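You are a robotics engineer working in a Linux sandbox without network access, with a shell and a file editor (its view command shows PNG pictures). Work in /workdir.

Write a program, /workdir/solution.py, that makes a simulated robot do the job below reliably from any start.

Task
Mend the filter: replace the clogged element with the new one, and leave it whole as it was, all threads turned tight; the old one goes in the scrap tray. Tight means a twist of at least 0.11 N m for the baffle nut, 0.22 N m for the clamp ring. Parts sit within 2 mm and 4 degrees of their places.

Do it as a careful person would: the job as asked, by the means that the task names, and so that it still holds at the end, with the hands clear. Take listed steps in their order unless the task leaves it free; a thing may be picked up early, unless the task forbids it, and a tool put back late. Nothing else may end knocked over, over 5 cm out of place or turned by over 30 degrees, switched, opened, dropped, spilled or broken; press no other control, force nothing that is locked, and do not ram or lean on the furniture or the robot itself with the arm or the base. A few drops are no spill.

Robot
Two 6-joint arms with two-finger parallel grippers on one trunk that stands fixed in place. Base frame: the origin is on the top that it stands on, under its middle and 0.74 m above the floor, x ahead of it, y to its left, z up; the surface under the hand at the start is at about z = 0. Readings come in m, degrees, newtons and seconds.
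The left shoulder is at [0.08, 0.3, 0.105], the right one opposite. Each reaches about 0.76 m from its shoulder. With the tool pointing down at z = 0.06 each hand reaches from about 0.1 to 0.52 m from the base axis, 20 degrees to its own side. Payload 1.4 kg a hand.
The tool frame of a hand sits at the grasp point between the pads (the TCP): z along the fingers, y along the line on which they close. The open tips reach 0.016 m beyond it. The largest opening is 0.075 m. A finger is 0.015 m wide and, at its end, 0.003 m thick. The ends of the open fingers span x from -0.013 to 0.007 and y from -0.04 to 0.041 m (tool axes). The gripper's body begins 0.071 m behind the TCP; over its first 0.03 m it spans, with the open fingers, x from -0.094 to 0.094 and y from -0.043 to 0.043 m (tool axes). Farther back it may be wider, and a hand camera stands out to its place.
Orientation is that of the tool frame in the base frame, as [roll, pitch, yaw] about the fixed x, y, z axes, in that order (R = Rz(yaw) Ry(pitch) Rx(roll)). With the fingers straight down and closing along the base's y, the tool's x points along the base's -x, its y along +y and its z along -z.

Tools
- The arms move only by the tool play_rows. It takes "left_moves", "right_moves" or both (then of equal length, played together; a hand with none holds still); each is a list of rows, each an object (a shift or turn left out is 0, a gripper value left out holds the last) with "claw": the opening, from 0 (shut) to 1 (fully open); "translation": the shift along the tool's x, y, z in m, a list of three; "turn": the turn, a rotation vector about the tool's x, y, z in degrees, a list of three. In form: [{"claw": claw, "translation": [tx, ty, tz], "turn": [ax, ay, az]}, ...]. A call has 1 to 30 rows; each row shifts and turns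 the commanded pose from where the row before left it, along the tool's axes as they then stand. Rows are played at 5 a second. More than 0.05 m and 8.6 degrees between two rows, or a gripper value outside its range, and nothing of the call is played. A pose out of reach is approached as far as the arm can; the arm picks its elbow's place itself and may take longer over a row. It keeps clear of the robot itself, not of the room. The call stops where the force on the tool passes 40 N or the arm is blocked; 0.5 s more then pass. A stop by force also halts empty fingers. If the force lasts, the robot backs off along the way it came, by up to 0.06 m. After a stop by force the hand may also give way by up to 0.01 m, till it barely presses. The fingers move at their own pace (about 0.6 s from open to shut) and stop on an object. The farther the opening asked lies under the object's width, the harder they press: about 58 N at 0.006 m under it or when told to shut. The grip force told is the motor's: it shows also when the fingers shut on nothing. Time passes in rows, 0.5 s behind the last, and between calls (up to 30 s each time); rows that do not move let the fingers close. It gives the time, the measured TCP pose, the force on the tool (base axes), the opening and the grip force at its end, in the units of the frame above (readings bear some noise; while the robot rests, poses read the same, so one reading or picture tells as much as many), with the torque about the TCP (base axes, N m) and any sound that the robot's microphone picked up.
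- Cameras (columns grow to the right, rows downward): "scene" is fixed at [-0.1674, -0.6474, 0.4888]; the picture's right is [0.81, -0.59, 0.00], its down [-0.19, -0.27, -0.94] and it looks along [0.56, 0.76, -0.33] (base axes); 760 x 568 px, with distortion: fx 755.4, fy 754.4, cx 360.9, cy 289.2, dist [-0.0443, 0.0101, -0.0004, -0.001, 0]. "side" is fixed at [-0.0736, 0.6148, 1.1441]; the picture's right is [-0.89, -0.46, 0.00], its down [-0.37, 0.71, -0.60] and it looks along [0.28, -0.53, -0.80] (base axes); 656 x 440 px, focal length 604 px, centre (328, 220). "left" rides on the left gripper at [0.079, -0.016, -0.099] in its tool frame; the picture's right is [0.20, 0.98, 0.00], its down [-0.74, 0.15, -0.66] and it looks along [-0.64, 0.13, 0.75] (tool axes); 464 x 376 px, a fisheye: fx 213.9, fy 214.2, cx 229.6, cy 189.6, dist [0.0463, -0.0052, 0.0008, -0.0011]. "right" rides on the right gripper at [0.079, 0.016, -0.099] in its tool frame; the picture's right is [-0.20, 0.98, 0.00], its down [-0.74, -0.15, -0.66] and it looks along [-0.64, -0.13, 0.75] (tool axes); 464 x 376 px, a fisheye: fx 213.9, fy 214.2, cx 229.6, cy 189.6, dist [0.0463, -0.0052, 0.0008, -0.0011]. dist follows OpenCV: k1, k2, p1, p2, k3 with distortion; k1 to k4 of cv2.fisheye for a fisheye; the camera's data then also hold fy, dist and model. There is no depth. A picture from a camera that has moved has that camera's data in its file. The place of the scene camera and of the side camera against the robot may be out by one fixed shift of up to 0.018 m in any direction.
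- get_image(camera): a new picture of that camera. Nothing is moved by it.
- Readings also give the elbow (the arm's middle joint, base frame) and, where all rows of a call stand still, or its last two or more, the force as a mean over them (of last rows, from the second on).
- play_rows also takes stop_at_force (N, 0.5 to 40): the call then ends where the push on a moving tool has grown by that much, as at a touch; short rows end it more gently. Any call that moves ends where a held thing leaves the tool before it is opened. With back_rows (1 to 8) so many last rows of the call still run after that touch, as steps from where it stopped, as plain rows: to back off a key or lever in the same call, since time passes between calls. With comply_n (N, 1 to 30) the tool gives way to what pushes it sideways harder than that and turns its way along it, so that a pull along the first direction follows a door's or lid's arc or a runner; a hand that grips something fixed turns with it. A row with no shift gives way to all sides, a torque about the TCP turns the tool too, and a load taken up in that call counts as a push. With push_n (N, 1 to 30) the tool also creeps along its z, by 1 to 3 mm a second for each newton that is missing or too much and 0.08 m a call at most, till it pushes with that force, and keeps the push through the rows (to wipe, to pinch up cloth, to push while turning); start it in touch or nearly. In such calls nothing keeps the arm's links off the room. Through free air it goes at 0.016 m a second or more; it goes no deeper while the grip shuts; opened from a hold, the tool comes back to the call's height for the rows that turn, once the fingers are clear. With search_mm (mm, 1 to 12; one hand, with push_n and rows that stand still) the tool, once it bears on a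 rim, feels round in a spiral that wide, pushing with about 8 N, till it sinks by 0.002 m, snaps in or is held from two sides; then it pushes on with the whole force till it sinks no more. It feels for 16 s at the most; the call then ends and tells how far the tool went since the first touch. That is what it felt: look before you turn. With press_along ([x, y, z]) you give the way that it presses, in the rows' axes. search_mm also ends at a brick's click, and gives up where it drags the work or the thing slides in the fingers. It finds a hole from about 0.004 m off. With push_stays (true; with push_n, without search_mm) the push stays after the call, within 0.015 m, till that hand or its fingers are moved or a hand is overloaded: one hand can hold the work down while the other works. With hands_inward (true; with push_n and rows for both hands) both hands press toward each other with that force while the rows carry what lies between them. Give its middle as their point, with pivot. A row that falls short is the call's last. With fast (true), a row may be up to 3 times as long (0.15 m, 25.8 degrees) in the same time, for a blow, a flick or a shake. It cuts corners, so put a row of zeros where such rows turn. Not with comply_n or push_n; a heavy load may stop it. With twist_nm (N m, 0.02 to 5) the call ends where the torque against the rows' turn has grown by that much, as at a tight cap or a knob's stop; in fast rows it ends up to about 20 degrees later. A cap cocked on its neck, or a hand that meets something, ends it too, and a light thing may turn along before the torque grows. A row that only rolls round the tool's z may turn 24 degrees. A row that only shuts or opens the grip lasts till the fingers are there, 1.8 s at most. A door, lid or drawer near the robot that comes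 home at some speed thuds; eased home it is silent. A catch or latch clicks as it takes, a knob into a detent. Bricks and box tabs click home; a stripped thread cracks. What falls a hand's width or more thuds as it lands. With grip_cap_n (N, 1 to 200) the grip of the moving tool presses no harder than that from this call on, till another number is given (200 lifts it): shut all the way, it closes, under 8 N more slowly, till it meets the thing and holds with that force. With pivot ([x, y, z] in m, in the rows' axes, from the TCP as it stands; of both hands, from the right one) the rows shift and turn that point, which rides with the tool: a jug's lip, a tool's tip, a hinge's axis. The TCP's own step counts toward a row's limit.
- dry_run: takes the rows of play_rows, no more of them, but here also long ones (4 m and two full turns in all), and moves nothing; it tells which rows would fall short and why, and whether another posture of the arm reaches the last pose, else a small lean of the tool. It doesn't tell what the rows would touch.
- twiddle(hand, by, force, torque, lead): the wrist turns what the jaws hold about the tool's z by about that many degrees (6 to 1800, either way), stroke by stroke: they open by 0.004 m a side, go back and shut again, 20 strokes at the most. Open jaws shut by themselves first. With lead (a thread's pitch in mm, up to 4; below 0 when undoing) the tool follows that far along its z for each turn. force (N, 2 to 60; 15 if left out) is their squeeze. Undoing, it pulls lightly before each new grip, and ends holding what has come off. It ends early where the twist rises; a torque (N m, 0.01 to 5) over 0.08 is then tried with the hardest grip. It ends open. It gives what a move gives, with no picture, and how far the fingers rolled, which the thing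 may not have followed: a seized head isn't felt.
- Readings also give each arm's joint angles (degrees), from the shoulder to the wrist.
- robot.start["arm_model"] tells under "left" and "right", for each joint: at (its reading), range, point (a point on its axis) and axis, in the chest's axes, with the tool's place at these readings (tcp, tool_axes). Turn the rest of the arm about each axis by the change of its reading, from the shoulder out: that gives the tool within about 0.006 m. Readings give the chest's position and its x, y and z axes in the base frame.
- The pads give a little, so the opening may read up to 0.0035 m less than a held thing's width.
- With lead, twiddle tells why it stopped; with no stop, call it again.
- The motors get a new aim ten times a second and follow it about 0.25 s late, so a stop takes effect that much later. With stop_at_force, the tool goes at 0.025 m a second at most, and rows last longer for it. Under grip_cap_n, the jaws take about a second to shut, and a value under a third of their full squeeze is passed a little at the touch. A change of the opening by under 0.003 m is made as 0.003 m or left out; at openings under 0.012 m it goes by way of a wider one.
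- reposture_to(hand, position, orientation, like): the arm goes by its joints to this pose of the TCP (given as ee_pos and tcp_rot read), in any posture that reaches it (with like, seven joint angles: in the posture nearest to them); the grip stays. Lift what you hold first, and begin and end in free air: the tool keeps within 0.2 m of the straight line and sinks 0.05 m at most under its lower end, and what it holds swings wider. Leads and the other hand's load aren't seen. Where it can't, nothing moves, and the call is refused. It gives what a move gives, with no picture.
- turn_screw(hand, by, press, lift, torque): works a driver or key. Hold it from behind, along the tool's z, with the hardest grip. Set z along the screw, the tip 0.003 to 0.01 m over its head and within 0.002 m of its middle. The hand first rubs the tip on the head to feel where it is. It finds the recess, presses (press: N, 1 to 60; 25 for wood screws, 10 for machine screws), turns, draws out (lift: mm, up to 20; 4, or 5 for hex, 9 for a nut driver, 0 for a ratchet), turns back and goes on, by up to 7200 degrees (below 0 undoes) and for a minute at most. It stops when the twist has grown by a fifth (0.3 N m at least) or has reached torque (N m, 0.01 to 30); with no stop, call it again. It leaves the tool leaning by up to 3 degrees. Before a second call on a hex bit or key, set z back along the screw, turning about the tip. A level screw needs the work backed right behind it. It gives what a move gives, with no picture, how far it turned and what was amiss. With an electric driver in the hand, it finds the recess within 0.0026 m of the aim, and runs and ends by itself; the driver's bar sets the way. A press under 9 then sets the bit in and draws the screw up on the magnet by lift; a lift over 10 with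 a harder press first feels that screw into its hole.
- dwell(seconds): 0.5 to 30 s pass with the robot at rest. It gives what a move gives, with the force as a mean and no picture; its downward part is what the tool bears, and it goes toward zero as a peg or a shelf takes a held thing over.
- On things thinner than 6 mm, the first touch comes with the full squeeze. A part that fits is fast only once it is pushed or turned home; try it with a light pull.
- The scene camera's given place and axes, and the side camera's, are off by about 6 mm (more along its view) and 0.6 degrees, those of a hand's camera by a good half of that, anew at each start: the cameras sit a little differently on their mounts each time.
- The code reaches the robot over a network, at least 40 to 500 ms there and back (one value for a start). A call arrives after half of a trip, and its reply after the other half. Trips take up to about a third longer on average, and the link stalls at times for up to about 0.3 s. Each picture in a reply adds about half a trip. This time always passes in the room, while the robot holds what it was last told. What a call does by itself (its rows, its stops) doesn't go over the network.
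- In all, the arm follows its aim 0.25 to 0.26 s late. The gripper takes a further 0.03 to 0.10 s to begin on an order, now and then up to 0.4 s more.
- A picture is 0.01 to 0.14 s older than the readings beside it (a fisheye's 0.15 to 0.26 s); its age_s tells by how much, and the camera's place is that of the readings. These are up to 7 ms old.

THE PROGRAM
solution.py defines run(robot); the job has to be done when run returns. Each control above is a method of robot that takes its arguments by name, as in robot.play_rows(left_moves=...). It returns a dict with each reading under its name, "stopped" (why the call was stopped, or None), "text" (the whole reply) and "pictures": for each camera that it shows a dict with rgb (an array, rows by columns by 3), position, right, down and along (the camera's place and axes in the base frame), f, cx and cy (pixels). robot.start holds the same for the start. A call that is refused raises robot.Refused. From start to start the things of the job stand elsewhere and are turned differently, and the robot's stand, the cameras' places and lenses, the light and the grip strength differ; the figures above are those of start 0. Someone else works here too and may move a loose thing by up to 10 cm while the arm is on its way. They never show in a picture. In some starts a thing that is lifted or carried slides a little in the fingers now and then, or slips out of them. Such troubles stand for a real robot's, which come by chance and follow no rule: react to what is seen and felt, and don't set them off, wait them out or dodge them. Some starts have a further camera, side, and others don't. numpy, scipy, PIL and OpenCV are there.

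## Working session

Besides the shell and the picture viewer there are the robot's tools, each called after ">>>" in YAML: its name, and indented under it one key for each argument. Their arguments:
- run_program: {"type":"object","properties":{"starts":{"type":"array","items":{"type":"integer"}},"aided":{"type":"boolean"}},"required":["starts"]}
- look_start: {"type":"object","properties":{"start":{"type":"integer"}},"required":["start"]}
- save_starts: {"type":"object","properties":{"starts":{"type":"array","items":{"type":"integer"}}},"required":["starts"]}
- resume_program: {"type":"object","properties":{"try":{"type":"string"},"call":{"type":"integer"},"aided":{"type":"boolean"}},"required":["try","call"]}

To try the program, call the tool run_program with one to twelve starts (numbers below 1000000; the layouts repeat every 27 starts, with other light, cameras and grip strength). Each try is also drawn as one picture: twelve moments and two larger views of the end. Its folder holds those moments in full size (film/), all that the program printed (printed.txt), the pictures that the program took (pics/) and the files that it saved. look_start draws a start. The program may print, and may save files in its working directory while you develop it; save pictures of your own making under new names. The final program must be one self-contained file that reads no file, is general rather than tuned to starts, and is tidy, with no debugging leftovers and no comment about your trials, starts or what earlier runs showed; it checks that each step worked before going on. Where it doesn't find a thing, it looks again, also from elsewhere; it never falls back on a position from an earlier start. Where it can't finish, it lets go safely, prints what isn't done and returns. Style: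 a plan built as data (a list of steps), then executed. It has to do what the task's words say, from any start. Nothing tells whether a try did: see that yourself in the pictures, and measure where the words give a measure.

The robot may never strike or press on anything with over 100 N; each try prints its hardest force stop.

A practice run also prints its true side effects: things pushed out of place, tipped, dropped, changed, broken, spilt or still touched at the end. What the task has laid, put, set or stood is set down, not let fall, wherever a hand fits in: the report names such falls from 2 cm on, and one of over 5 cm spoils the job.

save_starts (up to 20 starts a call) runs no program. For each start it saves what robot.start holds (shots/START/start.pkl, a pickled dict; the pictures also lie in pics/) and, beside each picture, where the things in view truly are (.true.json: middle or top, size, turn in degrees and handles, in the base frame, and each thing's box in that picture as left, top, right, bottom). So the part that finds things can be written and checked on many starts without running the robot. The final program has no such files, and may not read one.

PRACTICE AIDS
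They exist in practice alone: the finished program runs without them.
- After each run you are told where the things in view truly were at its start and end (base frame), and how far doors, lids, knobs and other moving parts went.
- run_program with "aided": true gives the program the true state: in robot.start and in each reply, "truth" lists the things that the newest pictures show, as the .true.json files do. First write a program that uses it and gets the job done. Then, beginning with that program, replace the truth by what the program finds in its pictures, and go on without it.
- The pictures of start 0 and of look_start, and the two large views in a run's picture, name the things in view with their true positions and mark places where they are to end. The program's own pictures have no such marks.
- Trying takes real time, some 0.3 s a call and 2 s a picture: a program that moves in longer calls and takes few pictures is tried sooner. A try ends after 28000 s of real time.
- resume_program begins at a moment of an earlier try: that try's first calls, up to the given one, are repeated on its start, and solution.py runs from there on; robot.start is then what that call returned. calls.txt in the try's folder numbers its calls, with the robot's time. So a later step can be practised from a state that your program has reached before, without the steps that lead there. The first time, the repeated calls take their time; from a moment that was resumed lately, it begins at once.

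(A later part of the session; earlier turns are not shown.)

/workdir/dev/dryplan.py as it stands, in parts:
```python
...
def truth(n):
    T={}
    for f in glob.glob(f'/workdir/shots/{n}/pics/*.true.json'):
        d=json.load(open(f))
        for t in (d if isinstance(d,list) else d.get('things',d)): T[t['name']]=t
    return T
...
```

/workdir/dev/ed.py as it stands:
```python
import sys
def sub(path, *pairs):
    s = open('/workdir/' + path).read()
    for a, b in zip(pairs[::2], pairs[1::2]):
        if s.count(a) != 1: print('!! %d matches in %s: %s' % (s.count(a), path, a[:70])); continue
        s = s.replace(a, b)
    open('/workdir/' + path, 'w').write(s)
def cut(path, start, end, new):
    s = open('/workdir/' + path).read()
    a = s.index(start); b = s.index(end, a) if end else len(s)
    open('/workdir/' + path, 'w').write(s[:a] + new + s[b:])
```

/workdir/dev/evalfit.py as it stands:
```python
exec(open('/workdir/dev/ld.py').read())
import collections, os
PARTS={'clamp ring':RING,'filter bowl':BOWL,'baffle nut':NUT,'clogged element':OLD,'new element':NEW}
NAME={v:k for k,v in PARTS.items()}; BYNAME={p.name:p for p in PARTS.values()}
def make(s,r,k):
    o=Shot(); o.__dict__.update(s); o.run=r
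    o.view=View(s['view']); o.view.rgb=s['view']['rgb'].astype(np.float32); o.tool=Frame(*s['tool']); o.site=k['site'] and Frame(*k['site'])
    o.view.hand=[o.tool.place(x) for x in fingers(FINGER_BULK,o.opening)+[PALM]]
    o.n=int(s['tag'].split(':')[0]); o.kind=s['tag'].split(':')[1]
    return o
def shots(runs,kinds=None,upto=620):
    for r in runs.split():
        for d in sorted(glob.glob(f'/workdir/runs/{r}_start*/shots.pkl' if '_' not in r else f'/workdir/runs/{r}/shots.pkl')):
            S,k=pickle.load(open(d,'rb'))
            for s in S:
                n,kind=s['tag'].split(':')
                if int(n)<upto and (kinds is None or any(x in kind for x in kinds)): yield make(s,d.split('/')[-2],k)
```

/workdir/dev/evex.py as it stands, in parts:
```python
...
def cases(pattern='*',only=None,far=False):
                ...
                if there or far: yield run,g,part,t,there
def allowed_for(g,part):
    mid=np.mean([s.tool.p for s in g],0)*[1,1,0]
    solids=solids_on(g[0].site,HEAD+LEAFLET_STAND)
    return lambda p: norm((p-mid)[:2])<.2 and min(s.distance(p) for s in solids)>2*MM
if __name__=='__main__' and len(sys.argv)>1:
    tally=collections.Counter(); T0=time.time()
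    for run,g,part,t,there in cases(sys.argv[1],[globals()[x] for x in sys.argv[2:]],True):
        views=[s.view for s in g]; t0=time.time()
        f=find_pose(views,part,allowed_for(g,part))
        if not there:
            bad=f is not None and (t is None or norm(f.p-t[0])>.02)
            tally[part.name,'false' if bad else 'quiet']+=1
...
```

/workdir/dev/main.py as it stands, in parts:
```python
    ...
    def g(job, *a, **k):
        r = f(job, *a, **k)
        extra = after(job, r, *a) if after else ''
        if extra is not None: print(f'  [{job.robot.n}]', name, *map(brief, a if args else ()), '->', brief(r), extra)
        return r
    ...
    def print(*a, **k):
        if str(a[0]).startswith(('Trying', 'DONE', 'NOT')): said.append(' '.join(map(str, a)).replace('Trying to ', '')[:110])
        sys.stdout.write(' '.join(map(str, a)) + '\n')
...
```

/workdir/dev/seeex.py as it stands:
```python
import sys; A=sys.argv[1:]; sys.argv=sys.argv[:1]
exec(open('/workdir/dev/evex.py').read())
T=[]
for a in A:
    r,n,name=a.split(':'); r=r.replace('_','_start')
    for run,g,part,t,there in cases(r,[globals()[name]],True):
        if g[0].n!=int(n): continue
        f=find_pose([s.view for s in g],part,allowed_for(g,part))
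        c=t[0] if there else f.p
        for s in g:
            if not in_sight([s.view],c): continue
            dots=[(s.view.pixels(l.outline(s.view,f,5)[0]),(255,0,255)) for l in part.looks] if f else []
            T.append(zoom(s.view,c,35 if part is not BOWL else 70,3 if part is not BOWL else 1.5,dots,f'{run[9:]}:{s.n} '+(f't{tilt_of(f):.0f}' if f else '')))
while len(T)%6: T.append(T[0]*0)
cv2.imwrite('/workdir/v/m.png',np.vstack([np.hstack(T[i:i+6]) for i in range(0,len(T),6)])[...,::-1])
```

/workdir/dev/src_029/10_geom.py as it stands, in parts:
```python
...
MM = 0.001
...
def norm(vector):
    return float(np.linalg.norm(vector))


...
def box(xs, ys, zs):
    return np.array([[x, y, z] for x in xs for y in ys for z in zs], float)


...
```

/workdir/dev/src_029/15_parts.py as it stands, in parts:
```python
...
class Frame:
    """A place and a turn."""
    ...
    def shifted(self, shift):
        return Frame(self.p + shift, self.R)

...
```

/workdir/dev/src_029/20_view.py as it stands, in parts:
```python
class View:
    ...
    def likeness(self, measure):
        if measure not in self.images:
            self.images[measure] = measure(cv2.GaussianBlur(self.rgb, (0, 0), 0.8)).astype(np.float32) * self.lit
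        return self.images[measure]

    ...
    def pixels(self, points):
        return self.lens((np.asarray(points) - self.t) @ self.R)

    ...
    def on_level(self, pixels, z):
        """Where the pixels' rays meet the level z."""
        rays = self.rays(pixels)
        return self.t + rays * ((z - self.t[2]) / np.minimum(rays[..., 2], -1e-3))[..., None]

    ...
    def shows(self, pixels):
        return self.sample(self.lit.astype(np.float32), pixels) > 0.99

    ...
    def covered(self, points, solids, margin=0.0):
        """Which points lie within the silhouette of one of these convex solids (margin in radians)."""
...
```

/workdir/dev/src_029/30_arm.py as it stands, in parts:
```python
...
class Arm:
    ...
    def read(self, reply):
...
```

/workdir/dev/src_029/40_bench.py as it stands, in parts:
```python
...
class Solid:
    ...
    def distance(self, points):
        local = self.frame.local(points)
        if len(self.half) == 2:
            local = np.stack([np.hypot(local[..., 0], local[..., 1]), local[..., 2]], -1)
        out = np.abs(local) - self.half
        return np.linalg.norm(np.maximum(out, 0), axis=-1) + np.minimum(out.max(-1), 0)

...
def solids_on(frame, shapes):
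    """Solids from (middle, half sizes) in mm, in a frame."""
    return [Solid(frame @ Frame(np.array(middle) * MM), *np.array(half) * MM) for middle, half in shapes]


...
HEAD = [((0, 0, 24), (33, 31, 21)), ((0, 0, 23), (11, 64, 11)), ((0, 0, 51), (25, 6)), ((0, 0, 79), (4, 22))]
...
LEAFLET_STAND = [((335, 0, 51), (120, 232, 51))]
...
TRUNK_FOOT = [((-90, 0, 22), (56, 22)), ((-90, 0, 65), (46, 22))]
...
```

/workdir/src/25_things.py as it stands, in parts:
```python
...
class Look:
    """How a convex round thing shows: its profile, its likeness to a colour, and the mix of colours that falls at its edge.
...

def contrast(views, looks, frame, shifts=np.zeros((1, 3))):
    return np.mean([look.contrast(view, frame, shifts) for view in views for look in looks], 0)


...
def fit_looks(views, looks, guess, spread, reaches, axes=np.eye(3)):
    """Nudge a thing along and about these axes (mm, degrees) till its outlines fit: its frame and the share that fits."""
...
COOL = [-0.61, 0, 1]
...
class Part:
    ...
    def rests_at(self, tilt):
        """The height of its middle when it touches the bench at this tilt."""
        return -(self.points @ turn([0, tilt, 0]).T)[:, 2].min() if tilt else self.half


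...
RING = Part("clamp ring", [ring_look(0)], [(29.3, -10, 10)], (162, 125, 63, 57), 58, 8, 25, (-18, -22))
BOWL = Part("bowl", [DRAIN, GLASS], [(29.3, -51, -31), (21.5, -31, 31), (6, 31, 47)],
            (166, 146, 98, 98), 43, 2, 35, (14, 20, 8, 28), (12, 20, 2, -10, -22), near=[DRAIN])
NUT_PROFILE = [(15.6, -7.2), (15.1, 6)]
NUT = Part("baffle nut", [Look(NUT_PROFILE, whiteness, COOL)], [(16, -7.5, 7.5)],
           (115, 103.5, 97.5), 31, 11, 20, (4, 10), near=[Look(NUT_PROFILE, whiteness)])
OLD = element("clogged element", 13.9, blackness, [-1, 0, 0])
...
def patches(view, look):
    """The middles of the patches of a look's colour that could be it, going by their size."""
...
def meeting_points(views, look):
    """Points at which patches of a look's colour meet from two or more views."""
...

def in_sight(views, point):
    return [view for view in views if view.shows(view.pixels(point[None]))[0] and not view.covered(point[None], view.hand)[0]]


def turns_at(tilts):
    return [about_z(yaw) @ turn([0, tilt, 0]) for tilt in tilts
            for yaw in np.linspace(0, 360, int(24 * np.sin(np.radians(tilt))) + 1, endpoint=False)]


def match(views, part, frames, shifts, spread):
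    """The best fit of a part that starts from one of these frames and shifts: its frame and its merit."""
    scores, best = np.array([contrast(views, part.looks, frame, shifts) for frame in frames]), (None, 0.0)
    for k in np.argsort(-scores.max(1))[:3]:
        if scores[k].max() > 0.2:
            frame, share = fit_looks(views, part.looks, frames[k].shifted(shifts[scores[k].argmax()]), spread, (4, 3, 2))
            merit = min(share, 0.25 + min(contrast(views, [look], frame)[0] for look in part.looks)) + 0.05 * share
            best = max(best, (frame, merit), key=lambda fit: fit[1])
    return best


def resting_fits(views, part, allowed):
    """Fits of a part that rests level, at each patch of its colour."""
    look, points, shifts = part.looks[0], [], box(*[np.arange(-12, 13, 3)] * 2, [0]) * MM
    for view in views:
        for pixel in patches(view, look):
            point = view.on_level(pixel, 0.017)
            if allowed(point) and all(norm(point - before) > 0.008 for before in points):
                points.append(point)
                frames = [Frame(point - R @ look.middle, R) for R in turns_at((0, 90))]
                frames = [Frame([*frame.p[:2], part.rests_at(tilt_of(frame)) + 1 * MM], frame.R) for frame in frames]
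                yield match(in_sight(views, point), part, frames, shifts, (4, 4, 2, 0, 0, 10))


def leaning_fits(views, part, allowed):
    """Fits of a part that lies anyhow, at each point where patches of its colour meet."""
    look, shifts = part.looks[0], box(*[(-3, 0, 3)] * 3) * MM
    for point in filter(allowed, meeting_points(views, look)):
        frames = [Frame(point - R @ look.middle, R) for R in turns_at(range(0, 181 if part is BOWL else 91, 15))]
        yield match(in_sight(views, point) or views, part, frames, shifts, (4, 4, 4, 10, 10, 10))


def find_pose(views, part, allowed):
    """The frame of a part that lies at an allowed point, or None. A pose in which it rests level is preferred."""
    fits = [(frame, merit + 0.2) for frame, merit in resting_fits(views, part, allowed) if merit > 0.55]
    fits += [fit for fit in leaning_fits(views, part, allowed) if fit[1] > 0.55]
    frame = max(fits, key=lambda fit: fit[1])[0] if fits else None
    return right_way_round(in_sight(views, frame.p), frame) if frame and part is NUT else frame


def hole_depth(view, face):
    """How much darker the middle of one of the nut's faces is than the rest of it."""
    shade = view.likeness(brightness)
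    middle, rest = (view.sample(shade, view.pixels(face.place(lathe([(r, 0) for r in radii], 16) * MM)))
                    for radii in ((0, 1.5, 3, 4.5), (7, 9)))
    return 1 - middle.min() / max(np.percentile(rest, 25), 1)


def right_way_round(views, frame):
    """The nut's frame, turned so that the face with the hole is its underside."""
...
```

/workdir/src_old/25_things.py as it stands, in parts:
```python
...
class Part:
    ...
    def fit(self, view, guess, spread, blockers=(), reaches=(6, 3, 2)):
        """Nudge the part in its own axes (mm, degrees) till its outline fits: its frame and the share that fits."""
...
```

View /workdir/v/m.png

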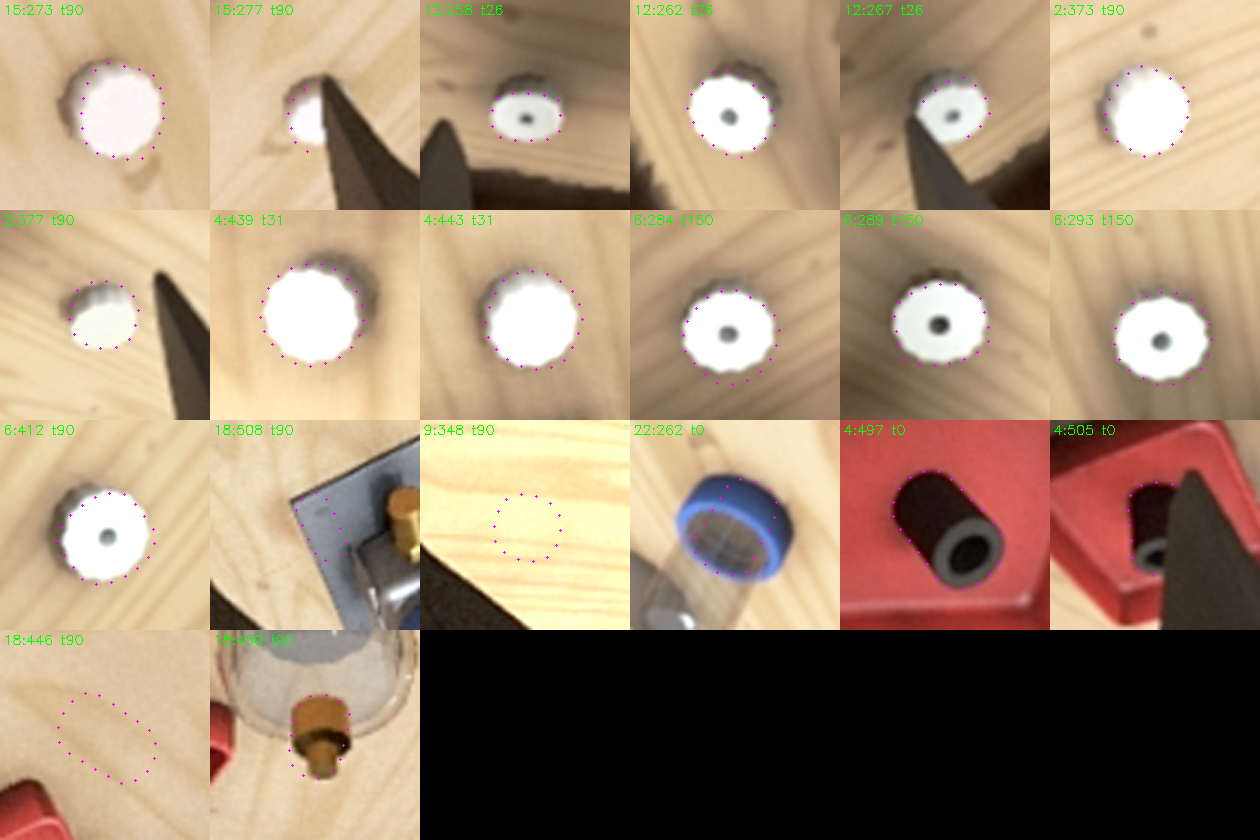

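```bash
cd /workdir; cat > /tmp/e.py <<'E'
exec(open('/workdir/dev/ed.py').read())
cut('src/25_things.py','def in_sight(','def turns_at(','''def in_sight(views, point, solids):
    """The views in which neither the hand nor one of these solids hides a point."""
    return [view for view in views if view.shows(view.pixels(point[None]))[0] and not view.covered(point[None], view.hand)[0]
            and all(solid.distance(np.linspace(point, view.t, 60)).min() > 0 for solid in solids)]


''')
cut('src/25_things.py','def match(','def hole_depth(','''def match(views, part, frames, shifts, spread):
    """The best fit of a part that starts from one of these frames and shifts: its frame and its merit."""
    scores, best = np.array([contrast(views, part.looks, frame, shifts) for frame in frames]), (None, 0.0)
    for k in np.argsort(-scores.max(1))[:3]:
        if scores[k].max() > 0.2:
            frame, share = fit_looks(views, part.looks, frames[k].shifted(shifts[scores[k].argmax()]), spread, (4, 3, 2))
            contrasts = [contrast([view], part.looks, frame)[0] for view in views]
            if share > 0.5 and min(contrasts) > 0.15:
                best = max(best, (frame, share + np.mean(contrasts) + 0.05 * len(views)), key=lambda fit: fit[1])
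    return best


def resting_fits(views, part, solids):
    """Fits of a part that stands or lies level, at each patch of its colour."""
    look, points, shifts = part.looks[0], [], box(*[np.arange(-12, 13, 3)] * 2, [0]) * MM
    for point in [view.on_level(pixel, 0.017) for view in views for pixel in patches(view, look)]:
        if all(norm(point - before) > 0.008 for before in points) and (seeing := in_sight(views, point, solids)):
            points.append(point)
            for tilt, bonus in ((0, 0.3), (90, 0.25)):
                level = [0, 0, part.rests_at(tilt) + 1 * MM]
                frames = [Frame((point - R @ look.middle) * [1, 1, 0] + level, R) for R in turns_at([tilt])]
                frame, merit = match(seeing, part, frames, shifts, (4, 4, 2, 0, 0, 10))
                yield frame, merit + bonus


def leaning_fits(views, part, solids):
    """Fits of a part that lies anyhow, at each point where patches of its colour meet."""
    look, shifts = part.looks[0], box(*[(-3, 0, 3)] * 3) * MM
    for point in meeting_points(views, look):
        if len(seeing := in_sight(views, point, solids)) > 1:
            frames = [Frame(point - R @ look.middle, R) for R in turns_at(range(0, 181 if part is BOWL else 91, 15))]
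            yield match(seeing, part, frames, shifts, (4, 4, 4, 10, 10, 10))


def find_pose(views, part, solids):
    """The frame of a part that lies among these solids, or None. A pose in which it rests level is preferred."""
    frame, merit = max([(None, 1.1), *resting_fits(views, part, solids), *leaning_fits(views, part, solids)], key=lambda fit: fit[1])
    return right_way_round(in_sight(views, frame.p, solids), frame) if frame and part is NUT else frame


''')
sub('src/25_things.py','def contrast(views,','''class Face(Look):
    """The end of a round thing that is turned to the camera. It stays clear where the side is lost in shade."""

    def __init__(self, radius, half, likeness, tint):
        super().__init__([(radius, -0.2), (radius, 0.2)], likeness, tint)
        self.half = half * MM

    def outline(self, view, frame, spacing):
        axis = frame.R[:, 2]
        return super().outline(view, frame.shifted(np.sign((view.t - frame.p) @ axis) * self.half * axis), spacing)


def contrast(views,''',
'[Look(NUT_PROFILE, whiteness, COOL)], [(16, -7.5, 7.5)],','[Look(NUT_PROFILE, whiteness, COOL), Face(15.3, 6.7, whiteness, None)], [(16, -7.5, 7.5)],')
cut('dev/evex.py','def allowed_for','if __name__','''def allowed_for(g,part):
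    site=g[0].site
    solids=solids_on(site,HEAD+LEAFLET_STAND)+solids_on(Frame([0.08,0,0]),TRUNK_FOOT)
    for name,other in PARTS.items():
        t=next((s.truth[name] for s in g if s.truth.get(name)),None)
        if other is not part and t is not None and t[1]<15 and other is not RING: solids+=solids_on(Frame(t[0]),other.shapes)
    return solids
''')
sub('dev/evex.py',"bad=f is not None and (t is None or norm(f.p-t[0])>.02)","bad=f is not None and (t is None or norm(f.p-t[0])>.02) and norm(f.p-g[0].tool.p)<.35")
sub('dev/seeex.py','in_sight([s.view],c)','in_sight([s.view],c,[])')
E
python3 /tmp/e.py; (python3 dev/evex.py '*' NUT > /tmp/o1 &  python3 dev/evex.py '*' OLD NEW > /tmp/o2; wait); cat /tmp/o1 /tmp/o2 | cut -c1-150 | tail -50
```

```text
026_start11 537 baffle nut FALSE [ 96. 694.  16.] 90 site [-113.  752.   16.]
026_start11 701 baffle nut FALSE [ 97. 694.  16.] 90 site [-112.  752.   16.]
026_start16 588 baffle nut FALSE [261. 113.  21.] 90 site [15. 61. 21.]
026_start16 606 baffle nut FALSE [261. 158.  17.] 90 site [ 16. 105.  17.]
026_start18 462 baffle nut FALSE [ 246. -183.   19.] 90 site [ 10. -68.  19.]
026_start18 556 baffle nut FALSE [199. -62.  18.] 90 site [-44.  51.  18.]
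026_start18 664 baffle nut FALSE [283. -47.  20.] 90 site [40. 70. 20.]
026_start18 696 baffle nut FALSE [199. -61.  16.] 90 site [-44.  52.  16.]
028_start22 258 baffle nut [297.  75.  12.] 0 -> None None 3.6s
028_start4 326 baffle nut [300. 192.   8.] 0 -> [-2.  8.  3.] 180 2.0s
028_start4 497 baffle nut FALSE [276. 195.   7.] 0 site [ -2. 126.   7.]
028_start6 249 baffle nut [ 310. -245.   17.] 125 -> [ 3. -5. -8.] 0 3.1s
028_start6 412 baffle nut [ 293. -419.    8.] 180 -> [ 0. -3.  2.] 90 6.1s
028_start9 754 baffle nut FALSE [ 181. -299.   18.] 90 site [  52. -363.   18.]
028_start9 847 baffle nut FALSE [102.   2.  16.] 90 site [-43. -67.  16.]
baf:false=11 baf:none=1 baf:ok=27 baf:quiet=63 baf:wrong=3 293s
026_start11 521 clogged element [333. 218.  22.] 0 -> [-4.  9.  5.] 0 0.4s
026_start11 689 clogged element [333. 218.  22.] 0 -> [-2.  8.  4.] 0 0.3s
026_start16 516 clogged element [236. 336.  22.] 0 -> [-3.  8. -4.] 0 0.2s
027_start15 273 clogged element FALSE [291.   2.  18.] 90 site [ 35. -10.  18.]
027_start15 440 clogged element FALSE [245.  58.  14.] 90 site [-10.  47.  14.]
027_start15 501 new element FALSE [350. 724.  19.] 0 site [ 94. 713.  19.]
027_start15 557 clogged element FALSE [329.  84.  18.] 0 site [74. 72. 18.]
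027_start15 617 clogged element FALSE [ 79. 339.  20.] 0 site [-177.  328.   20.]
028_start22 258 clogged element FALSE [132.  38.  23.] 0 site [-121.   24.   23.]
028_start4 272 clogged element FALSE [155. 106.  20.] 0 site [-119.   30.   20.]
028_start4 497 clogged element FALSE [335. 327.  20.] 0 site [ 49. 261.  20.]
028_start4 497 new element FALSE [271.  69.  72.] 1 site [-1.  0. 72.]
028_start9 251 clogged element FALSE [268. 186.  17.] 90 site [113. 125.  17.]
028_start9 464 clogged element [237. 147.  18.] 0 -> None None 1.0s
028_start9 656 clogged element [237. 147.  18.] 0 -> None None 1.6s
028_start9 892 new element FALSE [ 357. -662.    8.] 90 site [ 247. -717.    8.]
clo:false=8 clo:none=2 clo:ok=15 clo:quiet=77 clo:wrong=3 new:false=3 new:ok=17 new:quiet=85 196s
```

```bash
cd /workdir; cat > /tmp/c.py <<'E'
import sys; A=sys.argv[1:]; sys.argv=sys.argv[:1]
exec(open('/workdir/dev/evex.py').read())
out=collections.defaultdict(list)
for run,g,part,t,there in cases('*',[globals()[x] for x in A],True):
    if (run,g[0].n)==('028_start4',497): continue
    views=[s.view for s in g]; so=allowed_for(g,part)
    fits=[(f,m) for f,m in [*resting_fits(views,part,so),*leaning_fits(views,part,so)] if f]
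    for kind in (0,1):
        F=[(f,m) for f,m in fits if (t is not None and norm(f.p-t[0])<.02)==kind and norm(f.p-g[0].tool.p)<.3]
        if F:
            f,m=max(F,key=lambda x:x[1]); V=in_sight(views,f.p,so)
            if V and m>1.1: out[part.name,kind,min(len(V),2)].append((round(m,2),round(min(contrast([v],part.looks,f)[0] for v in V),2)))
for k in sorted(out): print(k,' '.join('%.2f/%.2f'%x for x in sorted(out[k])[::1 if k[1] else -1][:14]))
E
(python3 /tmp/c.py NUT > /tmp/o1 &  python3 /tmp/c.py OLD NEW > /tmp/o2; wait); cat /tmp/o1 /tmp/o2 | cut -c1-200
cat > /tmp/d.py <<'E'
import sys; sys.argv=sys.argv[:1]
exec(open('/workdir/dev/evex.py').read())
T=[]
for run,g,part,t,there in cases('028_start9',[OLD]):
    if g[0].n!=464: continue
    for s in g:
        v=s.view; print([ (v.on_level(p,.017)*1e3).round()[:2] for p in patches(v,OLD.looks[0])], len(in_sight([v],t[0],allowed_for(g,part))), contrast([v],OLD.looks,Frame(t[0])))
        T+=[v.rgb.clip(0,255).astype(np.uint8),np.dstack([v.likeness(blackness)*255]*3).astype(np.uint8)]
cv2.imwrite('/workdir/v/m.png',np.vstack([np.hstack(T[0::2]),np.hstack(T[1::2])])[...,::-1])
E
python3 /tmp/d.py
```

```text
('baffle nut', 0, 1) 1.48/0.50 1.47/0.32 1.39/0.31 1.38/0.47 1.28/0.15 1.23/0.23 1.22/0.27 1.16/0.28 1.13/0.24 1.11/0.18 1.11/0.18
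('baffle nut', 0, 2) 1.21/0.01 1.19/0.01 1.15/0.28 1.14/0.19
('baffle nut', 1, 1) 1.47/0.75 1.75/0.69 1.89/0.76
('baffle nut', 1, 2) 1.64/0.25 1.66/0.51 1.70/0.51 1.70/0.57 1.73/0.49 1.81/0.50 1.82/0.65 1.82/0.66 1.88/0.58 1.88/0.66 1.90/0.74 1.94/0.75 1.95/0.46 2.02/0.72
('clogged element', 0, 1) 1.34/0.36 1.28/0.36 1.14/0.31
('clogged element', 0, 2) 1.30/0.06 1.20/-0.06
('clogged element', 1, 1) 1.75/0.34 1.89/0.71 1.98/0.81 2.07/0.84 2.12/0.84 2.15/0.80
('clogged element', 1, 2) 1.57/0.33 1.76/0.37 1.76/0.49 1.94/0.57 1.97/0.67 2.00/0.83 2.00/0.84 2.01/0.71 2.01/0.85 2.04/0.62 2.05/0.57 2.05/0.79 2.07/0.78 2.08/0.67
('new element', 0, 1) 1.53/0.58
('new element', 0, 2) 1.42/0.27
('new element', 1, 1) 1.29/0.48 1.95/0.60 1.98/0.63 2.16/0.81 2.18/0.83 2.23/0.88 2.25/0.90 2.25/0.90 2.26/0.91 2.30/0.95
('new element', 1, 2) 1.75/0.29 1.76/0.21 1.81/0.23 1.84/0.45 1.92/0.55 1.94/0.43 2.00/0.49 2.01/0.82 2.06/0.52 2.11/0.70 2.13/0.73 2.15/0.70 2.16/0.53 2.21/0.80
[array([262., 157.]), array([151.,  36.]), array([155.,  94.])] 1 [0.78]
[array([ 74., 255.]), array([268., 160.]), array([-50., 203.]), array([281., 163.]), array([ 595., -118.]), array([ 692., -226.])] 1 [0.71]
[array([263., 145.]), array([284., 158.]), array([788., 105.])] 1 [0.86]
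```

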